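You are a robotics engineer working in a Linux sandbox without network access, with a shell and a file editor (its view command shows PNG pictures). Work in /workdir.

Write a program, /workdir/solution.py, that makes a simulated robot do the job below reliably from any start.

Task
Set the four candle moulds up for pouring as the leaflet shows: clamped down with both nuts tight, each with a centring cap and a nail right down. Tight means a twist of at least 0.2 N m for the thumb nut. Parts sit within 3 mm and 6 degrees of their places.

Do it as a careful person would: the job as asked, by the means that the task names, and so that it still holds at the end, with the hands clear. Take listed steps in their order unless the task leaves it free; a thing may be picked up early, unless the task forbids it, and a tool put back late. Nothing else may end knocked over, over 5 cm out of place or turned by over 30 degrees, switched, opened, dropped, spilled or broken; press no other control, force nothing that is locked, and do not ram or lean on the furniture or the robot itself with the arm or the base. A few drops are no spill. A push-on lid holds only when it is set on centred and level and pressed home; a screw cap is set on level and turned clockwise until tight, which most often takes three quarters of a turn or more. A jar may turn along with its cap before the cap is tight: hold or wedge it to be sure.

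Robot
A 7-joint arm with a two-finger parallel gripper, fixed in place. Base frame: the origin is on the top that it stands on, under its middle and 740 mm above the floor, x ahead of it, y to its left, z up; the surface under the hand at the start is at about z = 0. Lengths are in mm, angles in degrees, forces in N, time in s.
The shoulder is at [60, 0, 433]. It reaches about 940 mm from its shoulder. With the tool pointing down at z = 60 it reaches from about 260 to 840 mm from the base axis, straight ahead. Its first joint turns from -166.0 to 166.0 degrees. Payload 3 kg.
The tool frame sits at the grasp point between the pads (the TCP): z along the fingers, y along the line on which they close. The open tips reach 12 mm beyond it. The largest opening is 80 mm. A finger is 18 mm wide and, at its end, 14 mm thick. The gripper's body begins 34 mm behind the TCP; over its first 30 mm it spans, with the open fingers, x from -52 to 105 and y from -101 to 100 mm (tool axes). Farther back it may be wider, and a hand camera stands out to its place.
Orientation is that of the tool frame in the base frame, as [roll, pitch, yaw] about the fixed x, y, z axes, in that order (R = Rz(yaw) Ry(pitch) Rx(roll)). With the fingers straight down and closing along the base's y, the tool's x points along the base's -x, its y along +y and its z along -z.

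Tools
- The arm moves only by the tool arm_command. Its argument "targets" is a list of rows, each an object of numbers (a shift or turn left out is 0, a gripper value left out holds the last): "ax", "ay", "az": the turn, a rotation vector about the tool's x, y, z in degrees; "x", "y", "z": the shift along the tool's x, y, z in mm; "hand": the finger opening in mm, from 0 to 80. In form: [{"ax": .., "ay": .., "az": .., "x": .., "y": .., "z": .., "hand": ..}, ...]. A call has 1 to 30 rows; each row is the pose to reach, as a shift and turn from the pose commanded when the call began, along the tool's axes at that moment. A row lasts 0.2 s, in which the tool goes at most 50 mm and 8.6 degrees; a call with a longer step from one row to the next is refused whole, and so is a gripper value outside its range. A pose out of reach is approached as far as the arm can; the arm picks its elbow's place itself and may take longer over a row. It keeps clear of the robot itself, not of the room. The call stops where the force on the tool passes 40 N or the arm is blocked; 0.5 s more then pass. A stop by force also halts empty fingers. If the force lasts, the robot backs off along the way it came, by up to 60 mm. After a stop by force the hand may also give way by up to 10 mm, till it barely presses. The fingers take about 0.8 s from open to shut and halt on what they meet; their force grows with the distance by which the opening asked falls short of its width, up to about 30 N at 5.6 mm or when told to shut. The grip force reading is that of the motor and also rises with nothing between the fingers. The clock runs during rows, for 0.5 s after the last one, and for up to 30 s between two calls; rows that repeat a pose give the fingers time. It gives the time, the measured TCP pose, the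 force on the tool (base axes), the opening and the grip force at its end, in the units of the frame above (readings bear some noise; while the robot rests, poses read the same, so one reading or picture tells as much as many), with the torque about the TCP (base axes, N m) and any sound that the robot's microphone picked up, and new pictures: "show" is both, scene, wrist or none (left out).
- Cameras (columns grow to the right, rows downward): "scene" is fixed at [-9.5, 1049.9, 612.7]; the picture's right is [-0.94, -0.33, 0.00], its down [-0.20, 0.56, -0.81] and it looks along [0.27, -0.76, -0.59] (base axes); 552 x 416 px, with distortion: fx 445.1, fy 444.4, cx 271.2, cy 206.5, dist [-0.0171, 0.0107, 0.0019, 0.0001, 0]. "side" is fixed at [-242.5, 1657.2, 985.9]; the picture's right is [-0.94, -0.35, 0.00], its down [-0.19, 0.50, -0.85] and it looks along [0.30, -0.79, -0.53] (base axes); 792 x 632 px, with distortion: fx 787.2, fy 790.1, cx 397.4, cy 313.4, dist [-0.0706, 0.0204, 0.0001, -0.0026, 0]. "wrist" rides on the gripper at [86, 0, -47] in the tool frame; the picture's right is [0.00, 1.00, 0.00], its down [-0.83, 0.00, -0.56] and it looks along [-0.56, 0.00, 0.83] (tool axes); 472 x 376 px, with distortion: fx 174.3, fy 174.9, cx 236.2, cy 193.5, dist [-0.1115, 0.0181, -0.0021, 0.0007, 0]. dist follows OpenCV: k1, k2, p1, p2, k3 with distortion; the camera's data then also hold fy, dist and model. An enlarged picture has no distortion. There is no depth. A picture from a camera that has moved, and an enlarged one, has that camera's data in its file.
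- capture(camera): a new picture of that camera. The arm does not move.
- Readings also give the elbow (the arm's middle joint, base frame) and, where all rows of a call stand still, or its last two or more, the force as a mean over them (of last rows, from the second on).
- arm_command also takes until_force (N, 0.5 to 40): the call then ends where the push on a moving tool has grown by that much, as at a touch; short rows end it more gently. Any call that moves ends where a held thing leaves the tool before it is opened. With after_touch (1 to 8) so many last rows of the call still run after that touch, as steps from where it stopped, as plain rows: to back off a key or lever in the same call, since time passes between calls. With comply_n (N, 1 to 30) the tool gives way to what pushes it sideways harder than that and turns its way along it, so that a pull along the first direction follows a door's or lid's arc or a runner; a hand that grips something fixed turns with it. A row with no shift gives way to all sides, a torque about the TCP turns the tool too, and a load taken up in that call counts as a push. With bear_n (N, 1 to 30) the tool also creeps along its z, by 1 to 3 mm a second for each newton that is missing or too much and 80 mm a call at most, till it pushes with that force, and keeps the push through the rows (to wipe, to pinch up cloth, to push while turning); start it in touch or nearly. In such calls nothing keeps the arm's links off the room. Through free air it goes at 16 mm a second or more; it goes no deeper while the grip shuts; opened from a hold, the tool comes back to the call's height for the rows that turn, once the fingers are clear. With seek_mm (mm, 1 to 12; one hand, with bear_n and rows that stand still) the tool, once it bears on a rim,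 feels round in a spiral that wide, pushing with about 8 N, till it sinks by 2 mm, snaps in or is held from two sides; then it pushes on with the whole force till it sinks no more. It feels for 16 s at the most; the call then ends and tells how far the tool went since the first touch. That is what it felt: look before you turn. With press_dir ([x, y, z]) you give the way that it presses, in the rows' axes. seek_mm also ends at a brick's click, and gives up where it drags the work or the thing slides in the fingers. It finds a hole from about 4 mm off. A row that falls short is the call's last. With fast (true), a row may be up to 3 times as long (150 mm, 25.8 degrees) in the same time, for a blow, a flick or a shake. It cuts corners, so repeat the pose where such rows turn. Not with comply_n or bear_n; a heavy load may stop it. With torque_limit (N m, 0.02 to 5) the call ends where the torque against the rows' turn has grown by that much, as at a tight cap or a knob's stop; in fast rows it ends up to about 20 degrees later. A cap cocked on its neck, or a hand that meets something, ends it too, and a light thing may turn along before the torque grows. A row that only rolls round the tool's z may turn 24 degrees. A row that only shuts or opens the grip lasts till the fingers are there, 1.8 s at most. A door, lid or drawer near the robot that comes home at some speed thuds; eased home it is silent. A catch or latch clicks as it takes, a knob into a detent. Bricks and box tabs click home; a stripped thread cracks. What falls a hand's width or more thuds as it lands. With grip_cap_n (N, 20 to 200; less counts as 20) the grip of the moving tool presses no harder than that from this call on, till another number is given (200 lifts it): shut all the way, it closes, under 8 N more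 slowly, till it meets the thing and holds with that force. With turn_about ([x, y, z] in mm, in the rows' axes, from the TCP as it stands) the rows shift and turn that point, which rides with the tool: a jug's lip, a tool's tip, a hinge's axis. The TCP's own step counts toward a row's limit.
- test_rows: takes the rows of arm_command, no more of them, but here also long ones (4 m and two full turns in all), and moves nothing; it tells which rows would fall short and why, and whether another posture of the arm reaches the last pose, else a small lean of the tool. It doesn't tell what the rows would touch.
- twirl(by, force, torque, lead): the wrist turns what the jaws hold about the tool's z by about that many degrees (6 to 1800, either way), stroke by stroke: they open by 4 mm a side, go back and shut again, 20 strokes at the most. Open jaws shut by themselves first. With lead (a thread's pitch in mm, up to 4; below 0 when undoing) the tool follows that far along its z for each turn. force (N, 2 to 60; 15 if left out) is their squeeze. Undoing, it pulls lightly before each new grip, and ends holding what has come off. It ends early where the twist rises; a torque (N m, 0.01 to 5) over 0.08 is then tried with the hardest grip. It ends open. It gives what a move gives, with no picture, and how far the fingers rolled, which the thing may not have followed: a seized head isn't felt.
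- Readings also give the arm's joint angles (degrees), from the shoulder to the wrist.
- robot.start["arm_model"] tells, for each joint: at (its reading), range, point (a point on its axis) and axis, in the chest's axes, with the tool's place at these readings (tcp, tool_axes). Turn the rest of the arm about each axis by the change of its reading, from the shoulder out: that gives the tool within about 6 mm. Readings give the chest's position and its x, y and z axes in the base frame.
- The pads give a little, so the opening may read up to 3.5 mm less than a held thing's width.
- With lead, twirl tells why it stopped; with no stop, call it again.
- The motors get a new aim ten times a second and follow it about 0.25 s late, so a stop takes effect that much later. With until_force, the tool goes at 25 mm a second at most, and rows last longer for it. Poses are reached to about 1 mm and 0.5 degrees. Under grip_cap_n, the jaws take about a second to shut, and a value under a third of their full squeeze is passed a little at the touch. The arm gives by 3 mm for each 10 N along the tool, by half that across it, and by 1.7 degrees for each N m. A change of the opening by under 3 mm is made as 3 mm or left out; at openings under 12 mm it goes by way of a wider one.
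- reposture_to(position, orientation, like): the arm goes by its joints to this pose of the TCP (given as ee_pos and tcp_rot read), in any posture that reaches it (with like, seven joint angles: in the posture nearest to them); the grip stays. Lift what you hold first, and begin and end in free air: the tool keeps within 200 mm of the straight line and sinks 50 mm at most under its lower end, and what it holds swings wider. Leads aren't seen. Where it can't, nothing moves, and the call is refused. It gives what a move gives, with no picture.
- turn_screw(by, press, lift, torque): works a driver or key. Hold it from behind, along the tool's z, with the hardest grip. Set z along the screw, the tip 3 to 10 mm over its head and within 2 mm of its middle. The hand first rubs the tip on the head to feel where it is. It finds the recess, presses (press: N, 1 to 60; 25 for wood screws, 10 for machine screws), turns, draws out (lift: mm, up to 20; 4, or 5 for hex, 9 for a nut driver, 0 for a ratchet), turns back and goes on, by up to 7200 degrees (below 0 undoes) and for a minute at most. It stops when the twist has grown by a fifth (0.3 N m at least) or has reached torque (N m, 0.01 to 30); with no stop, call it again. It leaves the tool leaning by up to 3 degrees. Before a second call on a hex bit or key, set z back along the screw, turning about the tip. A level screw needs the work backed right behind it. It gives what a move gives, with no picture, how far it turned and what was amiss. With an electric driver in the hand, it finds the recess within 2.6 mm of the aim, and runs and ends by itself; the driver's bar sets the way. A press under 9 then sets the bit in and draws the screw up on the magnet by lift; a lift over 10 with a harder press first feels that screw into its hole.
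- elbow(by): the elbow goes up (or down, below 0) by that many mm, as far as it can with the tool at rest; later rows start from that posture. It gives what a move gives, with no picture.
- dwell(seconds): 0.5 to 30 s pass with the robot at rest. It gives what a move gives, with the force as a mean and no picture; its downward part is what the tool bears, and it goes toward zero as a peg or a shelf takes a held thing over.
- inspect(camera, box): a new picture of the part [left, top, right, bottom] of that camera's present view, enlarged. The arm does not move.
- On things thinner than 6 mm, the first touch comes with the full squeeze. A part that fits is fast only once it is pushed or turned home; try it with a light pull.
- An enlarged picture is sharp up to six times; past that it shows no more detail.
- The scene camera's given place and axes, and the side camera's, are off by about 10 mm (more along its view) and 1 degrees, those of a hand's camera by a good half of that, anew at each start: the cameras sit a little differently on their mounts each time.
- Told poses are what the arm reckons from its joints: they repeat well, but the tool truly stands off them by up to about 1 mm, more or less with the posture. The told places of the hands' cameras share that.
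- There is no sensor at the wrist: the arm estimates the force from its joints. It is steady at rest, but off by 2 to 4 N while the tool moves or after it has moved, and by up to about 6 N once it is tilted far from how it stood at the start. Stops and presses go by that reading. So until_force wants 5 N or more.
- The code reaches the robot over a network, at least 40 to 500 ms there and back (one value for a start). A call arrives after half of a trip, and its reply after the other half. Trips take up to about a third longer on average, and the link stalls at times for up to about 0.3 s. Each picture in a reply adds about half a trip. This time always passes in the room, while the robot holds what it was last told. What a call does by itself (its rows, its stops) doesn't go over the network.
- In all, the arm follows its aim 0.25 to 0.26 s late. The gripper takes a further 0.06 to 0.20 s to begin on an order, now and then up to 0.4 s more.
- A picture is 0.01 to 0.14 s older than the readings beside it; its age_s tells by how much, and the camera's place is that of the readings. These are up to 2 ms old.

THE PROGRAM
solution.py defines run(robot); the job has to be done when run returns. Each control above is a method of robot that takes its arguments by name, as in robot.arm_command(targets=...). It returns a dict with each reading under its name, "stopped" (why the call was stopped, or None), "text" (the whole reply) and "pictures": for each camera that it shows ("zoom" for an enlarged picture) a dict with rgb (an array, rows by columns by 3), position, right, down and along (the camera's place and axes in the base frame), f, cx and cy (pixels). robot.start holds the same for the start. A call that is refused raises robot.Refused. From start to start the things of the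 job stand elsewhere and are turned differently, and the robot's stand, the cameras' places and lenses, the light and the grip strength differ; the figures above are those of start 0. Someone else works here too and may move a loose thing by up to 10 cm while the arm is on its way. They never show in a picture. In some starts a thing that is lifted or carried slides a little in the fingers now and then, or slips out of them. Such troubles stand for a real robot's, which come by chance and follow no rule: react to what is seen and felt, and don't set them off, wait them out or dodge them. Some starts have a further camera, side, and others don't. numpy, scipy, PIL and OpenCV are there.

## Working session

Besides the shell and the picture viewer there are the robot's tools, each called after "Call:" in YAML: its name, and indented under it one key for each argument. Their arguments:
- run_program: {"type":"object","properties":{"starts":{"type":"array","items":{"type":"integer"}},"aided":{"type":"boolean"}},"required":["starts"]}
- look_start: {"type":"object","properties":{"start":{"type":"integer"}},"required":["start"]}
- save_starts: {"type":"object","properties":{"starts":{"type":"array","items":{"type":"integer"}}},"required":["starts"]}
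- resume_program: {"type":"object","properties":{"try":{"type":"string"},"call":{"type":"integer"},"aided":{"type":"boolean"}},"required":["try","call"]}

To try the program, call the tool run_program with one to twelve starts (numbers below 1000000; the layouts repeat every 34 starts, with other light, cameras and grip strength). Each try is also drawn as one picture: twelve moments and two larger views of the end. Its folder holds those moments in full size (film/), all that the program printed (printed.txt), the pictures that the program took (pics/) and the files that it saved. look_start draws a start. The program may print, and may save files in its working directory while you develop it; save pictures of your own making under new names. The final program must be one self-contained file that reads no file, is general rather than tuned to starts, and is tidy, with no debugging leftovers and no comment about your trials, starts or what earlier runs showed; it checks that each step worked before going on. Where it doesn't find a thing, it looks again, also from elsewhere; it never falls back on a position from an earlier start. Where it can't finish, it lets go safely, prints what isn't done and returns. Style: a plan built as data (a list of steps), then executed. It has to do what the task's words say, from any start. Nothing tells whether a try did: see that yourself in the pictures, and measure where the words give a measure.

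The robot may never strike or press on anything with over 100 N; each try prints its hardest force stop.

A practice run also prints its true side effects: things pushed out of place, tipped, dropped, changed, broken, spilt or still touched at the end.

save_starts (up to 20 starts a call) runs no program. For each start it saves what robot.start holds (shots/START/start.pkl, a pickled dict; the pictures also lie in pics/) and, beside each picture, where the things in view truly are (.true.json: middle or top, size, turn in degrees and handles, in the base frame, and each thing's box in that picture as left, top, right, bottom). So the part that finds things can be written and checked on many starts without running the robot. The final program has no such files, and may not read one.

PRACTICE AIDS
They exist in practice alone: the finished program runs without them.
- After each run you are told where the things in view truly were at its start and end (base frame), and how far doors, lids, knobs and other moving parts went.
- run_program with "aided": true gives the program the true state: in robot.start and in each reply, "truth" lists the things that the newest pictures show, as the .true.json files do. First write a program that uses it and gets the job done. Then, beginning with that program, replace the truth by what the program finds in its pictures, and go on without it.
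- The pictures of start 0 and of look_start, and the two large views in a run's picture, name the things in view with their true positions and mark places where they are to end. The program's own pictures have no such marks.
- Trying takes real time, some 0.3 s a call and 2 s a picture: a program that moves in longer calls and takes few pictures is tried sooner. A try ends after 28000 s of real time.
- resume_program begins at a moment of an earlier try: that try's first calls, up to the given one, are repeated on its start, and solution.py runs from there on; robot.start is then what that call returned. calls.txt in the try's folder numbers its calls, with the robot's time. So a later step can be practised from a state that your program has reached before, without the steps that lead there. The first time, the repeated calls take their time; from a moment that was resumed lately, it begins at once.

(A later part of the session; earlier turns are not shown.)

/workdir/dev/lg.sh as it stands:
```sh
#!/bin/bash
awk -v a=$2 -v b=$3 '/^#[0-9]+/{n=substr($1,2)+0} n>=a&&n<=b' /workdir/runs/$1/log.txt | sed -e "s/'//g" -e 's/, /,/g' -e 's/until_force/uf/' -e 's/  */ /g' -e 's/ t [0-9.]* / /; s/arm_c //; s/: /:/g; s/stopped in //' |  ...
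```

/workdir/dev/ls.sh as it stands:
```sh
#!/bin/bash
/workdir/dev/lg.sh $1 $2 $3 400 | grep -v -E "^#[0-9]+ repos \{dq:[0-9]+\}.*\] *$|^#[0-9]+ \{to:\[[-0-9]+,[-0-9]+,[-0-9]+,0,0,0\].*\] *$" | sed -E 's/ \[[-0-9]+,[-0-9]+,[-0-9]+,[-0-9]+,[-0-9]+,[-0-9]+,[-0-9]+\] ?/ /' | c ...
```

Call:
run_program:
  starts: [157,140,141,143,144,145,146,150,152,154,155,156]

```text
start 157: the program ran to its end; ended at 1397 s after 547 calls; force stops 1, the hardest at 40 N; side effects: none; picture: runs/024_start157/film.png
truly, at the start (base frame, mm): cooling plate middle [257.0, 261.0, 43.0], turned -89.0 degrees; single mould middle [286.0, 90.0, 43.0], turned 7.0 degrees; centring cap middle [187.0, 76.0, 21.0], turned -90.0 degrees; long nail middle [276.0, 601.0, 59.0], turned -89.0 degrees; single mould middle [282.0, -6.0, 43.0], turned -90.0 degrees; centring cap middle [187.0, -6.0, 21.0], turned -90.0 degrees; long nail middle [277.0, 556.0, 59.0], turned -89.0 degrees; single mould middle [377.0, 76.0, 43.0], turned -90.0 degrees; centring cap middle [187.0, -88.0, 21.0], turned -90.0 degrees; long nail middle [278.0, 511.0, 59.0], turned -89.0 degrees; single mould middle [377.0, -6.0, 43.0], turned -90.0 degrees; centring cap middle [282.0, -88.0, 21.0], turned -90.0 degrees; long nail middle [279.0, 466.0, 59.0], turned -89.0 degrees; clamp plate middle [425.0, 571.0, 25.0], turned -178.0 degrees; thumb nut middle [167.0, 590.0, 13.0], turned -89.0 degrees; thumb nut middle [199.0, 469.0, 17.0], turned -128.0 degrees
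truly, at the end (base frame, mm): cooling plate middle [252.0, 260.0, 43.0], turned -92.0 degrees; single mould middle [216.0, 298.0, 44.0], turned 35.0 degrees; centring cap middle [214.0, 224.0, 83.0], turned -95.0 degrees; long nail middle [214.0, 224.0, 64.0], turned -30.0 degrees; single mould middle [290.0, 296.0, 44.0], turned -77.0 degrees; centring cap middle [290.0, 296.0, 82.0], turned -92.0 degrees; long nail middle [287.0, 222.0, 64.0], turned -142.0 degrees; single mould middle [214.0, 225.0, 44.0], turned -73.0 degrees; centring cap middle [215.0, 298.0, 83.0], turned -92.0 degrees; long nail middle [215.0, 298.0, 64.0], turned -100.0 degrees; single mould middle [287.0, 222.0, 44.0], turned -62.0 degrees; centring cap middle [287.0, 222.0, 82.0], turned -93.0 degrees; long nail middle [289.0, 295.0, 64.0], turned -85.0 degrees; clamp plate middle [253.0, 260.0, 78.0], turned -92.0 degrees; thumb nut middle [255.0, 350.0, 76.0], turned 13.0 degrees; thumb nut middle [249.0, 170.0, 76.0], turned 64.0 degrees
#421 fit cap 4: the fingers didn't close on the cap
#547 The moulds are ready for pouring.

start 140: the program ran to its end; ended at 1361 s after 526 calls; force stops 0; side effects: none; picture: runs/024_start140/film.png
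truly, at the start (base frame, mm): cooling plate middle [242.0, 352.0, 43.0], turned -83.0 degrees; single mould middle [305.0, 184.0, 43.0], turned -91.0 degrees; centring cap middle [210.0, 186.0, 21.0], turned -91.0 degrees; long nail middle [272.0, 678.0, 59.0], turned -88.0 degrees; single mould middle [304.0, 102.0, 43.0], turned -91.0 degrees; centring cap middle [209.0, 104.0, 21.0], turned -91.0 degrees; long nail middle [273.0, 633.0, 59.0], turned -88.0 degrees; single mould middle [400.0, 183.0, 43.0], turned -91.0 degrees; centring cap middle [207.0, 22.0, 21.0], turned -91.0 degrees; long nail middle [275.0, 588.0, 59.0], turned -88.0 degrees; single mould middle [399.0, 101.0, 43.0], turned -91.0 degrees; centring cap middle [302.0, 20.0, 21.0], turned -91.0 degrees; long nail middle [276.0, 543.0, 59.0], turned -88.0 degrees; clamp plate middle [382.0, 613.0, 25.0], turned -88.0 degrees; thumb nut middle [211.0, 643.0, 17.0], turned -88.0 degrees; thumb nut middle [213.0, 563.0, 17.0], turned -88.0 degrees
truly, at the end (base frame, mm): cooling plate middle [242.0, 352.0, 43.0], turned -83.0 degrees; single mould middle [201.0, 384.0, 44.0], turned -81.0 degrees; centring cap middle [210.0, 311.0, 83.0], turned -83.0 degrees; long nail middle [210.0, 311.0, 64.0], turned -77.0 degrees; single mould middle [274.0, 394.0, 44.0], turned -41.0 degrees; centring cap middle [200.0, 384.0, 83.0], turned -82.0 degrees; long nail middle [283.0, 320.0, 64.0], turned -59.0 degrees; single mould middle [210.0, 311.0, 44.0], turned -56.0 degrees; centring cap middle [274.0, 394.0, 83.0], turned -83.0 degrees; long nail middle [200.0, 384.0, 64.0], turned -61.0 degrees; single mould middle [284.0, 320.0, 44.0], turned -54.0 degrees; centring cap middle [283.0,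 320.0, 82.0], turned -83.0 degrees; long nail middle [274.0, 393.0, 64.0], turned -135.0 degrees; clamp plate middle [243.0, 352.0, 78.0], turned -83.0 degrees; thumb nut middle [253.0, 263.0, 76.0], turned 138.0 degrees; thumb nut middle [231.0, 441.0, 76.0], turned -42.0 degrees
#526 The moulds are ready for pouring.

start 141: the program ran to its end; ended at 1483 s after 506 calls; force stops 0; side effects: none; picture: runs/024_start141/film.png
truly, at the start (base frame, mm): cooling plate middle [424.0, 76.0, 43.0], turned -134.0 degrees; single mould middle [343.0, -78.0, 43.0], turned -1.0 degrees; centring cap middle [284.0, -27.0, 21.0], turned -135.0 degrees; long nail middle [681.0, 294.0, 59.0], turned -133.0 degrees; single mould middle [293.0, -152.0, 43.0], turned -135.0 degrees; centring cap middle [226.0, -85.0, 21.0], turned -135.0 degrees; long nail middle [650.0, 261.0, 59.0], turned -133.0 degrees; single mould middle [419.0, -161.0, 43.0], turned -135.0 degrees; centring cap middle [168.0, -143.0, 21.0], turned -135.0 degrees; long nail middle [620.0, 228.0, 59.0], turned -133.0 degrees; single mould middle [361.0, -219.0, 43.0], turned -135.0 degrees; centring cap middle [235.0, -210.0, 21.0], turned -135.0 degrees; long nail middle [589.0, 194.0, 59.0], turned -133.0 degrees; clamp plate middle [714.0, 171.0, 25.0], turned -133.0 degrees; thumb nut middle [642.0, 330.0, 17.0], turned 138.0 degrees; thumb nut middle [530.0, 230.0, 17.0], turned 106.0 degrees
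truly, at the end (base frame, mm): cooling plate middle [421.0, 77.0, 43.0], turned -136.0 degrees; single mould middle [421.0, 129.0, 44.0], turned 119.0 degrees; centring cap middle [421.0, 25.0, 82.0], turned -138.0 degrees; long nail middle [368.0, 78.0, 64.0], turned -177.0 degrees; single mould middle [473.0, 76.0, 44.0], turned -74.0 degrees; centring cap middle [420.0, 130.0, 83.0], turned -133.0 degrees; long nail middle [421.0, 25.0, 64.0], turned -175.0 degrees; single mould middle [369.0, 77.0, 44.0], turned -79.0 degrees; centring cap middle [472.0, 76.0, 83.0], turned -135.0 degrees; long nail middle [420.0, 130.0, 64.0], turned 180.0 degrees; single mould middle [420.0, 24.0, 44.0], turned -76.0 degrees; centring cap middle [368.0, 78.0, 82.0], turned -134.0 degrees; long nail middle [472.0, 76.0, 64.0], turned -128.0 degrees; clamp plate middle [421.0, 76.0, 78.0], turned -136.0 degrees; thumb nut middle [356.0, 14.0, 76.0], turned 50.0 degrees; thumb nut middle [485.0, 140.0, 76.0], turned 110.0 degrees
#506 The moulds are ready for pouring.

start 143: the program ran to its end; ended at 1422 s after 528 calls; force stops 0; side effects: none; picture: runs/024_start143/film.png
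truly, at the start (base frame, mm): cooling plate middle [244.0, 265.0, 43.0], turned -84.0 degrees; single mould middle [310.0, 85.0, 43.0], turned -95.0 degrees; centring cap middle [215.0, 93.0, 21.0], turned -95.0 degrees; long nail middle [273.0, 594.0, 59.0], turned -87.0 degrees; single mould middle [303.0, 4.0, 43.0], turned -95.0 degrees; centring cap middle [209.0, 11.0, 21.0], turned -95.0 degrees; long nail middle [275.0, 549.0, 59.0], turned -87.0 degrees; single mould middle [405.0, 78.0, 43.0], turned -95.0 degrees; centring cap middle [202.0, -71.0, 21.0], turned -95.0 degrees; long nail middle [278.0, 504.0, 59.0], turned -87.0 degrees; single mould middle [398.0, -4.0, 43.0], turned -95.0 degrees; centring cap middle [334.0, -73.0, 21.0], turned -175.0 degrees; long nail middle [280.0, 459.0, 59.0], turned -87.0 degrees; clamp plate middle [384.0, 531.0, 25.0], turned -87.0 degrees; thumb nut middle [224.0, 597.0, 17.0], turned -136.0 degrees; thumb nut middle [193.0, 428.0, 17.0], turned -84.0 degrees
truly, at the end (base frame, mm): cooling plate middle [240.0, 264.0, 43.0], turned -86.0 degrees; single mould middle [201.0, 298.0, 44.0], turned -73.0 degrees; centring cap middle [205.0, 224.0, 83.0], turned -87.0 degrees; long nail middle [205.0, 224.0, 64.0], turned -28.0 degrees; single mould middle [275.0, 303.0, 44.0], turned -48.0 degrees; centring cap middle [275.0, 303.0, 83.0], turned -86.0 degrees; long nail middle [279.0, 229.0, 64.0], turned -69.0 degrees; single mould middle [206.0, 225.0, 44.0], turned -46.0 degrees; centring cap middle [202.0, 298.0, 83.0], turned -85.0 degrees; long nail middle [202.0, 298.0, 64.0], turned -56.0 degrees; single mould middle [280.0, 229.0, 44.0], turned -46.0 degrees; centring cap middle [279.0, 229.0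, 82.0], turned -87.0 degrees; long nail middle [275.0, 303.0, 64.0], turned -73.0 degrees; clamp plate middle [241.0, 264.0, 78.0], turned -87.0 degrees; thumb nut middle [246.0, 174.0, 76.0], turned 69.0 degrees; thumb nut middle [234.0, 354.0, 76.0], turned -67.0 degrees
#528 The moulds are ready for pouring.

start 144: the program ran to its end; ended at 1459 s after 581 calls; force stops 1, the hardest at 40 N; side effects: none; picture: runs/024_start144/film.png
truly, at the start (base frame, mm): cooling plate middle [243.0, 304.0, 43.0], turned -88.0 degrees; single mould middle [315.0, 132.0, 43.0], turned -90.0 degrees; centring cap middle [220.0, 132.0, 21.0], turned -90.0 degrees; long nail middle [274.0, 638.0, 59.0], turned -90.0 degrees; single mould middle [315.0, 50.0, 43.0], turned -90.0 degrees; centring cap middle [220.0, 50.0, 21.0], turned -90.0 degrees; long nail middle [274.0, 593.0, 59.0], turned -90.0 degrees; single mould middle [428.0, 149.0, 43.0], turned -33.0 degrees; centring cap middle [220.0, -32.0, 21.0], turned -90.0 degrees; long nail middle [274.0, 548.0, 59.0], turned -90.0 degrees; single mould middle [410.0, 50.0, 43.0], turned -90.0 degrees; centring cap middle [315.0, -32.0, 21.0], turned -90.0 degrees; long nail middle [274.0, 503.0, 59.0], turned -90.0 degrees; clamp plate middle [382.0, 570.0, 25.0], turned -90.0 degrees; thumb nut middle [206.0, 646.0, 17.0], turned -122.0 degrees; thumb nut middle [165.0, 475.0, 13.0], turned 84.0 degrees
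truly, at the end (base frame, mm): cooling plate middle [238.0, 301.0, 43.0], turned -90.0 degrees; single mould middle [200.0, 338.0, 44.0], turned -46.0 degrees; centring cap middle [274.0, 264.0, 83.0], turned -92.0 degrees; long nail middle [200.0, 263.0, 64.0], turned -44.0 degrees; single mould middle [275.0, 337.0, 44.0], turned -32.0 degrees; centring cap middle [200.0, 338.0, 83.0], turned -89.0 degrees; long nail middle [274.0, 264.0, 64.0], turned -142.0 degrees; single mould middle [200.0, 264.0, 44.0], turned 32.0 degrees; centring cap middle [274.0, 337.0, 83.0], turned -90.0 degrees; long nail middle [200.0, 338.0, 64.0], turned -96.0 degrees; single mould middle [274.0, 263.0, 44.0], turned -62.0 degrees; centring cap middle [200.0, 264.0, 83.0], turned -88.0 degrees; long nail middle [274.0, 337.0, 64.0], turned -129.0 degrees; clamp plate middle [237.0, 300.0, 78.0], turned -90.0 degrees; thumb nut middle [237.0, 211.0, 76.0], turned 121.0 degrees; thumb nut middle [238.0, 391.0, 76.0], turned 76.0 degrees
#82 fit mould 2: the hand met something on its way down
#98 fit mould 2: the mould isn't where it was
#581 The moulds are ready for pouring.

start 145: the program ran to its end; ended at 1651 s after 572 calls; force stops 0; side effects: none; picture: runs/024_start145/film.png
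truly, at the start (base frame, mm): cooling plate middle [260.0, 210.0, 43.0], turned -90.0 degrees; single mould middle [321.0, 39.0, 43.0], turned -93.0 degrees; centring cap middle [226.0, 44.0, 21.0], turned -93.0 degrees; long nail middle [277.0, 545.0, 59.0], turned -92.0 degrees; single mould middle [316.0, -43.0, 43.0], turned -93.0 degrees; centring cap middle [221.0, -37.0, 21.0], turned -93.0 degrees; long nail middle [276.0, 500.0, 59.0], turned -92.0 degrees; single mould middle [415.0, 33.0, 43.0], turned -93.0 degrees; centring cap middle [216.0, -119.0, 21.0], turned -93.0 degrees; long nail middle [274.0, 455.0, 59.0], turned -92.0 degrees; single mould middle [411.0, -49.0, 43.0], turned -93.0 degrees; centring cap middle [311.0, -125.0, 21.0], turned -93.0 degrees; long nail middle [273.0, 410.0, 59.0], turned -92.0 degrees; clamp plate middle [383.0, 473.0, 25.0], turned -92.0 degrees; thumb nut middle [221.0, 543.0, 17.0], turned -8.0 degrees; thumb nut middle [211.0, 434.0, 17.0], turned -92.0 degrees
truly, at the end (base frame, mm): cooling plate middle [255.0, 210.0, 43.0], turned -93.0 degrees; single mould middle [220.0, 249.0, 44.0], turned -85.0 degrees; centring cap middle [220.0, 248.0, 83.0], turned 87.0 degrees; long nail middle [216.0, 174.0, 64.0], turned -47.0 degrees; single mould middle [294.0, 245.0, 44.0], turned -2.0 degrees; centring cap middle [294.0, 245.0, 83.0], turned -92.0 degrees; long nail middle [290.0, 170.0, 64.0], turned -58.0 degrees; single mould middle [216.0, 175.0, 44.0], turned -77.0 degrees; centring cap middle [290.0, 170.0, 82.0], turned -90.0 degrees; long nail middle [220.0, 248.0, 64.0], turned -49.0 degrees; single mould middle [290.0, 171.0, 44.0], turned -52.0 degrees; centring cap middle [216.0, 174.0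, 83.0], turned -94.0 degrees; long nail middle [293.0, 245.0, 64.0], turned -114.0 degrees; clamp plate middle [256.0, 210.0, 78.0], turned -93.0 degrees; thumb nut middle [251.0, 120.0, 76.0], turned -170.0 degrees; thumb nut middle [259.0, 300.0, 76.0], turned 127.0 degrees
#191 fit nut 2: the fingers didn't close on the nut
#207 fit nut 2: the nut isn't where it was
#572 The moulds are ready for pouring.

start 146: the program ran to its end; ended at 1520 s after 518 calls; force stops 0; side effects: none; picture: runs/024_start146/film.png
truly, at the start (base frame, mm): cooling plate middle [252.0, 272.0, 43.0], turned -88.0 degrees; single mould middle [341.0, 83.0, 43.0], turned 179.0 degrees; centring cap middle [226.0, 76.0, 21.0], turned -94.0 degrees; long nail middle [274.0, 588.0, 59.0], turned -90.0 degrees; single mould middle [314.0, -13.0, 43.0], turned -94.0 degrees; centring cap middle [220.0, -6.0, 21.0], turned -94.0 degrees; long nail middle [274.0, 543.0, 59.0], turned -90.0 degrees; single mould middle [415.0, 61.0, 43.0], turned -94.0 degrees; centring cap middle [213.0, -87.0, 21.0], turned -94.0 degrees; long nail middle [274.0, 498.0, 59.0], turned -90.0 degrees; single mould middle [409.0, -20.0, 43.0], turned -94.0 degrees; centring cap middle [327.0, -88.0, 21.0], turned 77.0 degrees; long nail middle [274.0, 453.0, 59.0], turned -90.0 degrees; clamp plate middle [382.0, 520.0, 25.0], turned -90.0 degrees; thumb nut middle [181.0, 568.0, 17.0], turned 63.0 degrees; thumb nut middle [212.0, 475.0, 17.0], turned -90.0 degrees
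truly, at the end (base frame, mm): cooling plate middle [248.0, 271.0, 43.0], turned -90.0 degrees; single mould middle [210.0, 308.0, 44.0], turned -53.0 degrees; centring cap middle [285.0, 234.0, 83.0], turned -90.0 degrees; long nail middle [211.0, 234.0, 64.0], turned -31.0 degrees; single mould middle [285.0, 308.0, 44.0], turned -47.0 degrees; centring cap middle [284.0, 309.0, 83.0], turned -92.0 degrees; long nail middle [285.0, 234.0, 64.0], turned -129.0 degrees; single mould middle [211.0, 234.0, 44.0], turned -65.0 degrees; centring cap middle [209.0, 308.0, 83.0], turned -90.0 degrees; long nail middle [209.0, 308.0, 64.0], turned -82.0 degrees; single mould middle [285.0, 234.0, 44.0], turned -72.0 degrees; centring cap middle [211.0, 234.0, 83.0], turned 89.0 degrees; long nail middle [284.0, 308.0, 64.0], turned -149.0 degrees; clamp plate middle [248.0, 271.0, 78.0], turned -90.0 degrees; thumb nut middle [248.0, 181.0, 76.0], turned -81.0 degrees; thumb nut middle [247.0, 361.0, 76.0], turned -122.0 degrees
#518 The moulds are ready for pouring.

start 150: the program ran to its end; ended at 1734 s after 582 calls; force stops 0; side effects: none; picture: runs/024_start150/film.png
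truly, at the start (base frame, mm): cooling plate middle [264.0, -195.0, 43.0], turned 173.0 degrees; single mould middle [82.0, -264.0, 43.0], turned 177.0 degrees; centring cap middle [86.0, -169.0, 21.0], turned 177.0 degrees; long nail middle [588.0, -224.0, 59.0], turned -180.0 degrees; single mould middle [0.0, -260.0, 43.0], turned 177.0 degrees; centring cap middle [4.0, -165.0, 21.0], turned 177.0 degrees; long nail middle [543.0, -224.0, 59.0], turned -180.0 degrees; single mould middle [77.0, -359.0, 43.0], turned 177.0 degrees; centring cap middle [-78.0, -162.0, 21.0], turned 177.0 degrees; long nail middle [498.0, -224.0, 59.0], turned -180.0 degrees; single mould middle [-4.0, -355.0, 43.0], turned 177.0 degrees; centring cap middle [-82.0, -257.0, 21.0], turned 177.0 degrees; long nail middle [453.0, -224.0, 59.0], turned -180.0 degrees; clamp plate middle [520.0, -332.0, 25.0], turned 180.0 degrees; thumb nut middle [577.0, -179.0, 17.0], turned -44.0 degrees; thumb nut middle [471.0, -131.0, 17.0], turned -80.0 degrees
truly, at the end (base frame, mm): cooling plate middle [264.0, -191.0, 43.0], turned 171.0 degrees; single mould middle [295.0, -234.0, 44.0], turned -132.0 degrees; centring cap middle [233.0, -149.0, 83.0], turned 172.0 degrees; long nail middle [233.0, -149.0, 64.0], turned -128.0 degrees; single mould middle [306.0, -160.0, 44.0], turned -100.0 degrees; centring cap middle [295.0, -233.0, 83.0], turned 172.0 degrees; long nail middle [221.0, -221.0, 64.0], turned -146.0 degrees; single mould middle [221.0, -222.0, 44.0], turned -151.0 degrees; centring cap middle [305.0, -160.0, 82.0], turned 171.0 degrees; long nail middle [305.0, -160.0, 64.0], turned 133.0 degrees; single mould middle [233.0, -149.0, 44.0], turned -104.0 degrees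; centring cap middle [221.0, -221.0, 83.0], turned 171.0 degrees; long nail middle [295.0, -233.0, 64.0], turned 144.0 degrees; clamp plate middle [263.0, -191.0, 78.0], turned -9.0 degrees; thumb nut middle [353.0, -205.0, 76.0], turned 175.0 degrees; thumb nut middle [175.0, -178.0, 76.0], turned -67.0 degrees
#76 fit mould 2: the mould isn't where it was
#582 The moulds are ready for pouring.

start 152: the program ran to its end; ended at 769 s after 492 calls; force stops 0; side effects: none; picture: runs/024_start152/film.png
truly, at the start (base frame, mm): cooling plate middle [253.0, 263.0, 43.0], turned -96.0 degrees; single mould middle [317.0, 90.0, 43.0], turned -92.0 degrees; centring cap middle [222.0, 92.0, 21.0], turned -92.0 degrees; long nail middle [274.0, 588.0, 59.0], turned -90.0 degrees; single mould middle [315.0, 8.0, 43.0], turned -92.0 degrees; centring cap middle [220.0, 10.0, 21.0], turned -92.0 degrees; long nail middle [274.0, 543.0, 59.0], turned -90.0 degrees; single mould middle [431.0, 92.0, 43.0], turned 28.0 degrees; centring cap middle [218.0, -72.0, 21.0], turned -92.0 degrees; long nail middle [274.0, 498.0, 59.0], turned -90.0 degrees; single mould middle [410.0, 5.0, 43.0], turned -92.0 degrees; centring cap middle [313.0, -74.0, 21.0], turned -92.0 degrees; long nail middle [274.0, 453.0, 59.0], turned -90.0 degrees; clamp plate middle [382.0, 520.0, 25.0], turned -90.0 degrees; thumb nut middle [211.0, 567.0, 17.0], turned -97.0 degrees; thumb nut middle [237.0, 424.0, 17.0], turned 84.0 degrees
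truly, at the end (base frame, mm): cooling plate middle [253.0, 263.0, 43.0], turned -96.0 degrees; single mould middle [317.0, 90.0, 43.0], turned -92.0 degrees; centring cap middle [222.0, 92.0, 21.0], turned -92.0 degrees; long nail middle [274.0, 588.0, 59.0], turned -90.0 degrees; single mould middle [315.0, 8.0, 43.0], turned -92.0 degrees; centring cap middle [220.0, 10.0, 21.0], turned -92.0 degrees; long nail middle [274.0, 543.0, 59.0], turned -90.0 degrees; single mould middle [431.0, 92.0, 43.0], turned 28.0 degrees; centring cap middle [218.0, -72.0, 21.0], turned -92.0 degrees; long nail middle [274.0, 498.0, 59.0], turned -90.0 degrees; single mould middle [410.0, 5.0, 43.0], turned -92.0 degrees; centring cap middle [313.0, -74.0, 21.0], turned -92.0 degrees; long nail middle [274.0, 453.0, 59.0], turned -90.0 degrees; clamp plate middle [382.0, 520.0, 25.0], turned -90.0 degrees; thumb nut middle [211.0, 567.0, 17.0], turned -97.0 degrees; thumb nut middle [237.0, 424.0, 17.0], turned 84.0 degrees
#41 find the parts: the pictures of the cooling plate don't agree
#82 find the parts: the pictures of the cooling plate don't agree
#123 find the parts: the pictures of the cooling plate don't agree
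#164 find the parts: the pictures of the cooling plate don't agree
#205 find the parts: the pictures of the cooling plate don't agree
#246 find the parts: the pictures of the cooling plate don't agree
#287 find the parts: the pictures of the cooling plate don't agree
#328 find the parts: the pictures of the cooling plate don't agree
#369 find the parts: the pictures of the cooling plate don't agree
#410 find the parts: the pictures of the cooling plate don't agree
#451 find the parts: the pictures of the cooling plate don't agree
#492 find the parts: the pictures of the cooling plate don't agree
#492 Not done: the kit wasn't found, so nothing is set up

start 154: the program ran to its end; ended at 1528 s after 554 calls; force stops 0; side effects: none; picture: runs/024_start154/film.png
truly, at the start (base frame, mm): cooling plate middle [239.0, 264.0, 43.0], turned -82.0 degrees; single mould middle [315.0, 90.0, 43.0], turned -161.0 degrees; centring cap middle [218.0, 76.0, 21.0], turned -89.0 degrees; long nail middle [274.0, 588.0, 59.0], turned -90.0 degrees; single mould middle [315.0, -4.0, 43.0], turned -89.0 degrees; centring cap middle [220.0, -6.0, 21.0], turned -89.0 degrees; long nail middle [274.0, 543.0, 59.0], turned -90.0 degrees; single mould middle [408.0, 81.0, 43.0], turned -89.0 degrees; centring cap middle [222.0, -88.0, 21.0], turned -89.0 degrees; long nail middle [274.0, 498.0, 59.0], turned -90.0 degrees; single mould middle [410.0, -1.0, 43.0], turned -89.0 degrees; centring cap middle [317.0, -86.0, 21.0], turned -89.0 degrees; long nail middle [274.0, 453.0, 59.0], turned -90.0 degrees; clamp plate middle [382.0, 520.0, 25.0], turned -90.0 degrees; thumb nut middle [172.0, 590.0, 12.0], turned 79.0 degrees; thumb nut middle [195.0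, 470.0, 17.0], turned 111.0 degrees
truly, at the end (base frame, mm): cooling plate middle [233.0, 263.0, 43.0], turned -85.0 degrees; single mould middle [193.0, 297.0, 44.0], turned -169.0 degrees; centring cap middle [192.0, 297.0, 83.0], turned 94.0 degrees; long nail middle [199.0, 223.0, 64.0], turned -28.0 degrees; single mould middle [267.0, 303.0, 44.0], turned -20.0 degrees; centring cap middle [266.0, 303.0, 83.0], turned -87.0 degrees; long nail middle [267.0, 215.0, 73.0], turned -120.0 degrees; single mould middle [199.0, 223.0, 44.0], turned -80.0 degrees; centring cap middle [273.0, 229.0, 83.0], turned -85.0 degrees; long nail middle [192.0, 297.0, 64.0], turned -123.0 degrees; single mould middle [273.0, 230.0, 44.0], turned -56.0 degrees; centring cap middle [199.0, 223.0, 83.0], turned -87.0 degrees; long nail middle [266.0, 303.0, 64.0], turned -121.0 degrees; clamp plate middle [232.0, 263.0, 78.0], turned -85.0 degrees; thumb nut middle [224.0, 353.0, 76.0], turned 101.0 degrees; thumb nut middle [241.0, 173.0, 76.0], turned -132.0 degrees
#499 press nail 2 home: the nail's head is 13 mm off its height
#504 press nail 2 home: the nail's head is 13 mm off its height
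#509 press nail 2 home: the nail's head is -8 mm off its height
#514 press nail 2 home: the nail's head is -8 mm off its height
#519 press nail 2 home: the nail's head is -8 mm off its height
#524 press nail 2 home: the nail's head is -8 mm off its height
#529 press nail 2 home: the nail's head is -8 mm off its height
#534 press nail 2 home: the nail's head is -8 mm off its height
#539 press nail 2 home: the nail's head is -8 mm off its height
#544 press nail 2 home: the nail's head is -8 mm off its height
#549 press nail 2 home: the nail's head is -8 mm off its height
#554 press nail 2 home: the nail's head is -8 mm off its height
#554 Not done: press nail 2 home, press nail 3 home, press nail 4 home, check the set-up

start 155: the program ran to its end; ended at 1422 s after 515 calls; force stops 0; side effects: none; picture: runs/024_start155/film.png
truly, at the start (base frame, mm): cooling plate middle [260.0, 260.0, 43.0], turned -90.0 degrees; single mould middle [322.0, 94.0, 43.0], turned -60.0 degrees; centring cap middle [220.0, 82.0, 21.0], turned -90.0 degrees; long nail middle [274.0, 588.0, 59.0], turned -90.0 degrees; single mould middle [315.0, 0.0, 43.0], turned -90.0 degrees; centring cap middle [220.0, 0.0, 21.0], turned -90.0 degrees; long nail middle [274.0, 543.0, 59.0], turned -90.0 degrees; single mould middle [410.0, 82.0, 43.0], turned -90.0 degrees; centring cap middle [220.0, -82.0, 21.0], turned -90.0 degrees; long nail middle [274.0, 498.0, 59.0], turned -90.0 degrees; single mould middle [410.0, 0.0, 43.0], turned -90.0 degrees; centring cap middle [315.0, -82.0, 21.0], turned -90.0 degrees; long nail middle [274.0, 453.0, 59.0], turned -90.0 degrees; clamp plate middle [382.0, 520.0, 25.0], turned -90.0 degrees; thumb nut middle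 [229.0, 563.0, 17.0], turned 177.0 degrees; thumb nut middle [223.0, 473.0, 17.0], turned 146.0 degrees
truly, at the end (base frame, mm): cooling plate middle [254.0, 259.0, 43.0], turned -93.0 degrees; single mould middle [219.0, 298.0, 44.0], turned -30.0 degrees; centring cap middle [289.0, 220.0, 82.0], turned -94.0 degrees; long nail middle [215.0, 223.0, 64.0], turned -17.0 degrees; single mould middle [293.0, 294.0, 44.0], turned -32.0 degrees; centring cap middle [293.0, 295.0, 83.0], turned -92.0 degrees; long nail middle [289.0, 220.0, 64.0], turned -97.0 degrees; single mould middle [215.0, 223.0, 44.0], turned -50.0 degrees; centring cap middle [218.0, 299.0, 83.0], turned -91.0 degrees; long nail middle [218.0, 299.0, 64.0], turned -132.0 degrees; single mould middle [289.0, 220.0, 44.0], turned -48.0 degrees; centring cap middle [215.0, 223.0, 83.0], turned -94.0 degrees; long nail middle [292.0, 294.0, 64.0], turned -134.0 degrees; clamp plate middle [255.0, 259.0, 78.0], turned -93.0 degrees; thumb nut middle [249.0, 169.0, 76.0], turned -63.0 degrees; thumb nut middle [259.0, 349.0, 76.0], turned -162.0 degrees
#515 The moulds are ready for pouring.

start 156: the program ran to its end; ended at 1633 s after 694 calls; force stops 0; side effects: none; picture: runs/024_start156/film.png
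truly, at the start (base frame, mm): cooling plate middle [394.0, -16.0, 43.0], turned -129.0 degrees; single mould middle [271.0, -139.0, 43.0], turned -88.0 degrees; centring cap middle [218.0, -83.0, 21.0], turned -140.0 degrees; long nail middle [611.0, 216.0, 59.0], turned -134.0 degrees; single mould middle [216.0, -208.0, 43.0], turned -140.0 degrees; centring cap middle [155.0, -135.0, 21.0], turned -140.0 degrees; long nail middle [580.0, 184.0, 59.0], turned -134.0 degrees; single mould middle [356.0, -229.0, 43.0], turned -70.0 degrees; centring cap middle [92.0, -188.0, 21.0], turned -140.0 degrees; long nail middle [548.0, 152.0, 59.0], turned -134.0 degrees; single mould middle [276.0, -281.0, 43.0], turned -140.0 degrees; centring cap middle [153.0, -261.0, 21.0], turned -140.0 degrees; long nail middle [517.0, 120.0, 59.0], turned -134.0 degrees; clamp plate middle [640.0, 92.0, 25.0], turned -134.0 degrees; thumb nut middle [556.0, 284.0, 17.0], turned -60.0 degrees; thumb nut middle [423.0, 186.0, 13.0], turned -136.0 degrees
truly, at the end (base frame, mm): cooling plate middle [391.0, -15.0, 43.0], turned -131.0 degrees; single mould middle [444.0, -10.0, 44.0], turned -49.0 degrees; centring cap middle [395.0, -67.0, 83.0], turned 51.0 degrees; long nail middle [339.0, -19.0, 64.0], turned -86.0 degrees; single mould middle [396.0, -67.0, 44.0], turned -104.0 degrees; centring cap middle [443.0, -10.0, 83.0], turned -132.0 degrees; long nail middle [388.0, 38.0, 64.0], turned -168.0 degrees; single mould middle [339.0, -18.0, 44.0], turned -64.0 degrees; centring cap middle [388.0, 38.0, 83.0], turned -131.0 degrees; long nail middle [395.0, -67.0, 64.0], turned 176.0 degrees; single mould middle [388.0, 37.0, 44.0], turned -61.0 degrees; centring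 cap middle [339.0, -19.0, 83.0], turned -131.0 degrees; long nail middle [443.0, -10.0, 64.0], turned -155.0 degrees; clamp plate middle [392.0, -15.0, 78.0], turned -131.0 degrees; thumb nut middle [333.0, -83.0, 76.0], turned -142.0 degrees; thumb nut middle [450.0, 54.0, 76.0], turned 13.0 degrees
#216 fit nut 2: the nut stopped 11 mm above its seat
#398 tighten again: the nut is stuck
#411 tighten again: the nut is stuck
#460 fit cap 2: the hand met something on its way down
#503 fit cap 4: the fingers didn't close on the cap
#521 fit cap 4: the hand met something on its way down
#527 fit cap 4: the fingers didn't close on the cap
#534 fit cap 4: the fingers didn't close on the cap
#551 fit cap 4: the cap isn't where it was
#558 fit cap 4: the fingers didn't close on the cap
#565 fit cap 4: the cap has left the fingers
#694 The moulds are ready for pouring.
```

```bash
cd /workdir; for k in 152 154 156 157 144; do cp -r runs/024_start$k/pics my/keep/$k; done; python3 dev/sm.py 024 | cut -c1-260; grep -h UNDO runs/024*/log.txt | awk 'NR%2' | cut -c9-; for d in runs/024*; do grep -h " cal " $d/log.txt | sed -n 2p | sed -E 's/  +/ /g; s/\] \[[^]]*\] \[/] [/'; done
```

```text
140 289MB 349s map_o:0.58#41 load:0.60#390 assem:0.56#202 |...|...|T|sT|T|T|.T|T
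141 294MB 377s assem:0.55#221 |...|...|T|sT|T|T|T|T REFUSED#83 REFUSED#371
143 290MB 425s map_o:0.61#41 load:0.56#379 assem:0.57#205 |...|...|.T|T|.T|T|T|T
144 290MB 507s sight:0.05#85 assem:0.56#283 |...|...|T|T|T|T|T|T mould 2x6 passed#152
145 290MB 495s map_o:0.61#41 sight:0.00#194 load:0.60#424 assem:0.53#270 |...|...|T|T|.T|T|T|T mould 1x4 mould 2x5
146 290MB 447s map_o:0.61#41 load:0.42#168 assem:0.53#214 |...|....|T|T|..|T|T|T mould 3x2
150 301MB 514s map_o:0.58#43 sight:0.07#63 load:0.53#225 assem:0.53#282 |...|...|.T|T|T|T|.T|.. mould 4x4
152 101MB 0s  
154 290MB 440s assem:0.52#204 |...|...|T|T|..|T|T|T mould 3x2
155 288MB 439s assem:0.53#193 |...|...|.T|T|T|T|.T|T
156 293MB 504s map_o:0.57#41 sight:0.07#538 load:0.42#173 assem:0.54#245 |...|...|T|T|T|T|T|TTT mould 3x2 nut 2x11 REFUSED#220 REFUSED#486 out of #501 robot's#501 out of #525 robot's#525 out of #532 robot's#532
157 291MB 481s map_o:0.56#41 assem:0.57#221 |...|...|T|T|T|T|T|T cap 1x2 nail 4x3 passed#97 out of #419 robot's#419
nut 1 27.0 [0.32, 0.1, 0.23, 0.12, 0.24, 0.08, 0.1, -0.09]
nut 1 35.1 [-0.22, -0.26, -0.29, -0.3, -0.32, -0.25, -0.19, 0.06]
nut 1 23.0 [0.07, -0.1, -0.06, -0.15, -0.14, 0.09, -0.02, 0.09]
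nut 1 28.2 [0.11, 0.18, 0.09, 0.11, 0.19, 0.17, 0.27, 0.07]
nut 1 25.4 [-0.12, -0.34, -0.29, -0.31, -0.25, -0.28, -0.16, 0.02]
nut 1 37.3 [-0.06, -0.22, -0.38, -0.51, -0.58, -0.45, -0.24, -0.15]
nut 1 22.4 [0.13, 0.03, -0.04, -0.05, 0.08, 0.04, 0.08, 0.13]
nut 1 24.2 [0.06, 0.07, 0.03, -0.01, -0.01, -0.05, 0.06, -0.15]
nut 1 31.5 [0.16, -0.06, -0.03, 0.12, 0.0, 0.17, 0.02, 0.13]
nut 1 27.7 [0.01, -0.2, -0.22, -0.22, -0.14, -0.07, -0.15, 0.17]
nut 1 28.7 [-0.03, -0.35, -0.16, -0.27, -0.2, -0.15, -0.15, 0.07]
 cal [ -0.67 3.44 -11.3 -0.08 -0.28 -0.5 ] [0.91 0.87 0.83 0.82 0.84 0.82 0.83 0.77 0.76 0.83]
 cal [ 0.87 -0.92 -14.51 0.62 -0.03 0.75] [0.87 0.89 0.83 0.84 0.88 0.86 0.83 0.8 0.79 0.76]
 cal [-2.06 -2.33 5.67 -0. 0.74 -0.27] [0.9 0.9 0.8 0.7 0.87 0.86 0.84 0.69 0.77 0.8 ]
 cal [ -1.32 -0.47 -13.2 -0.51 0.93 -0.13] [0.89 0.9 0.83 0.82 0.88 0.88 0.84 0.75 0.77 0.72]
 cal [-3.65 0.4 0.91 -0.24 -0.54 -0.2 ] [0.76 0.92 0.8 0.73 0.9 0.85 0.82 0.76 0.77 0.48]
 cal [ 0.72 -6.51 5.16 -0.04 0.23 -0.07] [0.84 0.9 0.79 0.86 0.86 0.87 0.83 0.69 0.79 0.72]
 cal [-0.64 0.1 -3.63 1.1 0.08 0.35] [0.81 0.93 0.73 0.77 0.9 0.75 0.81 0.76 0.74 0.73]
 cal [-3.11 -4.35 10.66 -0.47 0.17 0.45] [0.86 0.89 0.82 0.63 0.23 0.32 0.8 0.85 0.67 0.33]
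 cal [-0.57 -1.72 -7.57 0.18 0.08 0.06] [0.91 0.91 0.86 0.73 0.86 0.88 0.84 0.76 0.76 0.67]
 cal [ -0.26 -1.69 -16.69 0.31 0.17 -0.08] [0.88 0.9 0.78 0.7 0.86 0.84 0.84 0.78 0.75 0.82]
 cal [ 5.9 3.33 -1.79 -0.6 0.51 0.01] [0.92 0.91 0.8 0.87 0.9 0.87 0.81 0.78 0.78 0.67]
 cal [-1.98 -1.47 -4.16 -0.35 -0.25 -0.31] [0.91 0.92 0.82 0.79 0.88 0.86 0.84 0.81 0.77 0.78]
```

```bash
cd /workdir && grep -h UNDO runs/024*/log.txt | awk 'NR%2==0' | cut -c9-; grep -l -i "twirl\|torque_limit" runs/00*/solution.py runs/01[0-5]*/solution.py | tr '\n' ' '; echo; grep -h " twirl " runs/01*/log.txt | grep -o "'torque': [0-9.]*" | sort | uniq -c; grep -h "torque_limit" runs/0*/log.txt | head -3 | cut -c1-250; for k in 150 154; do grep -h " twirl .*'force': 30" runs/024_start$k/log.txt | sed -E "s/'//g; s/twirl \{[^}]*\}//; s/F .* (\[[^]]*\] [a-z ]* ?\[fing)/\1/" | cut -c1-200; done; grep -h " twirl .*slip" runs/02[34]*/log.txt | sed -E "s/'//g; s/.*\] (.*\[fing)/\1/"
```

```text
nut 2 27.3 [0.1, 0.13, 0.2, 0.32, 0.26, 0.31, 0.29, -0.17]
nut 2 35.2 [-0.03, 0.02, 0.07, 0.08, 0.04, -0.27, -0.28, -0.1]
nut 2 23.2 [0.14, 0.05, 0.1, 0.11, 0.1, 0.31, 0.24, -0.16]
nut 2 27.4 [0.21, 0.17, 0.14, 0.18, 0.23, 0.13, 0.23, 0.3]
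nut 2 26.0 [0.01, -0.06, -0.02, -0.01, -0.02, -0.03, -0.15, -0.53]
nut 2 36.9 [0.06, -0.16, -0.1, -0.21, -0.08, -0.05, 0.0, 0.03]
nut 2 22.1 [0.21, 0.08, 0.05, 0.03, 0.07, 0.13, 0.03, 0.25]
nut 2 23.9 [0.13, 0.07, 0.1, 0.18, 0.19, -0.11, -0.18, -0.15]
nut 2 30.5 [0.01, -0.13, -0.06, -0.06, -0.08, -0.1, 0.02, 0.01]
nut 2 28.0 [0.2, 0.22, 0.26, 0.01, -0.22, -0.16, -0.19, -0.11]
nut 2 28.6 [0.04, 0.03, -0.17, -0.27, -0.22, -0.37, -0.08, -0.27]
runs/005_start0/solution.py runs/006_start0/solution.py runs/007_start0/solution.py runs/008_start0/solution.py runs/009_start0/solution.py runs/010_start20/solution.py runs/010_start21/solution.py runs/010_start27/solution.py runs/010_start6/solution.py runs/011_start0/solution.py runs/011_start1/solution.py runs/012_start0/solution.py runs/012_start1/solution.py runs/013_start0/solution.py runs/014_start0/solution.py runs/014_start1/solution.py runs/015_start0/solution.py runs/015_start1/solution.py 
    105 'torque': 0.4
#9 arm_c {'torque_limit': 0.5, 'to': [0.0, 0.0, 0.8, 0.0, 0.0, 180.0]} t 160.7 [270.6, 457.1, 92.5] e [2.1, 0.8, 0.9] F [3.3, 2.2, 0.3] w 24.6 30.2  [0.0, 0.06, -0.09]  
#15 arm_c {'torque_limit': 0.5, 'to': [0.0, 0.0, 0.8, 0.0, 0.0, 180.0]} t 169.0 [270.5, 457.1, 91.4] e [2.0, 1.1, 0.2] F [2.7, 4.6, -0.1] w 24.6 29.7  [-0.17, -0.16, -0.11]  
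#21 arm_c {'torque_limit': 0.5, 'to': [0.0, 0.0, 0.8, 0.0, 0.0, 180.0]} t 177.8 [269.9, 456.7, 90.1] e [-0.6, -0.4, -0.3] F [1.8, 2.4, 1.2] w 24.6 29.6  [-0.18, 0.03, -0.11]  
#298  t 900.8 [352.9, -205.5, 84.5] [-0.22, -0.05, 0.01]  [fingers rolled: 400.0, strokes: 4]
#306  t 949.9 [352.9, -205.6, 83.4] [0.13, -0.19, 0.06] the twist at the wrist rose to the torque asked for [fingers rolled: 380.0, strokes: 5]
#320  t 999.9 [175.5, -178.8, 84.9] [-0.02, -0.01, -0.01] the twist at the wrist rose to the torque asked for [fingers rolled: 207.0, strokes: 4]
#333  t 1040.8 [353.2, -205.9, 84.2] [-0.18, 0.03, 0.0] the twist at the wrist rose to the torque asked for [fingers rolled: 173.0, strokes: 3]
#346  t 1077.8 [175.2, -179.0, 85.7] [-0.01, -0.24, 0.03] the twist at the wrist rose to the torque asked for [fingers rolled: 53.0, strokes: 2]
#375  t 1154.7 [352.5, -205.5, 84.2] [-0.24, 0.01, -0.05]  [fingers rolled: 400.0, strokes: 5]
#383  t 1183.5 [353.3, -206.0, 84.4] [-0.19, 0.03, 0.16] the twist at the wrist rose to the torque asked for [fingers rolled: 174.0, strokes: 3]
#411  t 1265.8 [175.4, -178.5, 86.5] [0.1, -0.08, -0.01]  [fingers rolled: 400.0, strokes: 5]
#419  t 1319.2 [174.6, -177.7, 86.5] [-0.21, 0.03, 0.11]  [fingers rolled: 400.0, strokes: 4]
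#244  t 753.4 [241.6, 173.5, 86.1] [0.04, -0.16, 0.03] the twist at the wrist rose to the torque asked for [fingers rolled: 191.0, strokes: 3]
#257  t 799.2 [225.2, 352.6, 85.5] [0.05, -0.06, 0.06] the twist at the wrist rose to the torque asked for [fingers rolled: 139.0, strokes: 4]
#270  t 858.2 [241.1, 173.4, 86.4] [0.02, -0.08, 0.09]  [fingers rolled: 400.0, strokes: 5]
#278  t 912.1 [240.9, 173.0, 85.9] [0.02, -0.05, 0.04]  [fingers rolled: 400.0, strokes: 5]
#291  t 957.7 [225.1, 352.3, 85.2] [0.07, 0.07, -0.07] the twist at the wrist rose to the torque asked for [fingers rolled: 138.0, strokes: 4]
#320  t 1013.5 [240.8, 173.3, 85.1] [0.04, -0.06, 0.01] the twist at the wrist rose to the torque asked for [fingers rolled: 38.0, strokes: 2]
#348  t 1085.4 [224.4, 352.3, 86.0] [0.13, -0.13, 0.06] the twist at the wrist rose to the torque asked for [fingers rolled: 115.0, strokes: 5]
it turns too hard, or the strokes slip, at about 0.37 N m [fingers rolled: 170.0, strokes: 4]
it turns too hard, or the strokes slip, at about 0.32 N m [fingers rolled: 104.0, strokes: 4]
it turns too hard, or the strokes slip, at about 0.38 N m [fingers rolled: 155.0, strokes: 4]
```

```bash
cd /workdir && dev/ls.sh 024_start154 $(grep "== fit nail 2" runs/024_start154/log.txt | sed -E 's/.*#([0-9]+).*/\1/') $(grep "== fit nail 3" runs/024_start154/log.txt | sed -E 's/.*#([0-9]+).*/\1/'); dev/ls.sh 024_start154 494 509
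```

```text
#439 {to:[0,0,0,0,0,0,17]} [273.6,543.6,142.9] F [-0.3,-0.1,1.7] w 16.6 0.1 
 sight #440 0.86 [-0.4 -0.2 -0.1 -0.1 0.1 0. ] [274.2 543. 8.6 0.8 -0.3 -90.1]
#441 {uf:9,to:[1,0,45,0,0,0]} [273.3,543.4,98.2] F [2.3,0.2,2.9] w 16.6 0.1 
#442 {to:[0,0,0,0,0,0,0]} [273.2,543.3,98.1] F [2.3,0.3,2.9] w 3.7 23.6 
 sight_load #444 0.83 [ 3.4 -0. -1.6 0.1 -0.5 0. ] [278.2 543.8 126.8 1.3 -0.2 -89.9]
 sight_load #446 0.78 [-0.9 0.3 0.7 -0.2 -0.6 -0. ] [ 272.9 229.4 128.4 0.5 0.1 -114.6]
 sight_assembly #446 0.80 n660 [ 0.2 0.1 -0.4 0. 0. -0.2] [232.6 263.2 -0.4 0. 0. 95. ]
#447 {uf:9,to:[-1,0,17,0,1,0]} [270.5,229.1,202.5] F [-0.5,0.8,4.2] w 3.7 23.7 
 sight_load #448 0.76 [ 2. 0.1 -1.4 0. 0.1 0. ] [ 274.9 229. 110.7 -0.1 0.2 -115. ]
 sight_assembly #448 0.79 n649 [-0. -0.2 -0.7 0. 0. -0.1] [232.5 263.4 -0.7 0. 0. 94.9]
#449 {uf:9,to:[2,0,12,0,0,0]} [268.2,229.9,190.4] F [2.4,0.9,2.0] w 3.3 24.0 
#450 {uf:7,to:[-1,0,79,0,0,0]} [268.3,229.5,183.0] F [3.5,0.6,-1.0] w 3.3 23.7 row 5:touch 
#451 {uf:15,to:[-1,0,72,0,0,0]} [268.5,230.5,182.5] F [2.0,0.8,1.0] w 3.3 23.8 row 3:touch 
#452 {uf:15,to:[-1,-1,71,0,0,0]} [266.7,229.5,113.2] F [-2.8,1.3,0.9] w 3.3 23.3 row 30:touch 
#453 {uf:15,to:[-1,1,2,0,0,0]} [267.6,230.0,113.1] F [-7.4,-0.7,11.1] w 3.3 24.0 
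#454 {to:[0,0,0,0,0,0,13]} [267.5,230.0,113.1] F [-1.9,0.4,1.2] w 13.3 0.2 
 let_go #456 0.76 [-2. -0.4 8.2 0.3 2. 0. ] [ 268.8 229.5 22.2 -1.9 -0.6 -115.1]
== fit nail 3 #456 [297440,208440] cpu 413
 grasp squar nail [274. 498. 59.] tilt 0 120 7s (lean 0,[0.0,0.0,89.5,180.0,0.0,-75.0],3.7,0.0,1.9)
== press nail 2 home #494 [297440,208448] cpu 430
 sight_assembly #496 0.57 n663 [-0.1 -0. 0.1 0. 0. -0.2] [232.2 263.3 0.1 0. 0. 95.1]
#497 {uf:9,to:[0,0,20,0,0,0]} [271.7,229.3,151.1] F [0.1,0.6,0.8] w 0.0 16.4 
#498 {uf:12,to:[0,0,33,0,0,0]} [272.7,230.2,139.0] F [-0.1,0.9,3.4] w 0.0 16.8 row 8:touch 
!! press nail 2 home:the nails head is 13 mm off its height
 sight_assembly #501 0.57 n634 [-0.1 -0.1 0.1 0. 0. 0. ] [232.3 263.2 0.1 0. 0. 95.1]
#502 {uf:9,to:[0,0,20,0,0,0]} [272.2,229.7,151.1] F [-0.4,1.6,0.4] w 0.0 16.6 
#503 {uf:12,to:[0,0,33,0,0,0]} [272.8,230.1,138.8] F [-0.2,1.5,2.4] w 0.0 16.7 row 8:touch 
!! press nail 2 home:the nails head is 13 mm off its height
 sight_assembly #506 0.73 n685 [ 0.2 -0.1 -0.2 0. 0. 0.1] [232.3 263.3 -0.2 0. 0. 95.3]
#507 {uf:9,to:[0,0,20,0,0,0]} [272.5,230.0,150.7] F [0.5,0.1,1.3] w 0.0 16.5 
#508 {uf:12,to:[0,0,33,0,0,0]} [273.0,230.0,117.9] F [-0.6,-1.1,0.9] w 0.0 16.4 
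!! press nail 2 home:the nails head is -8 mm off its height
```

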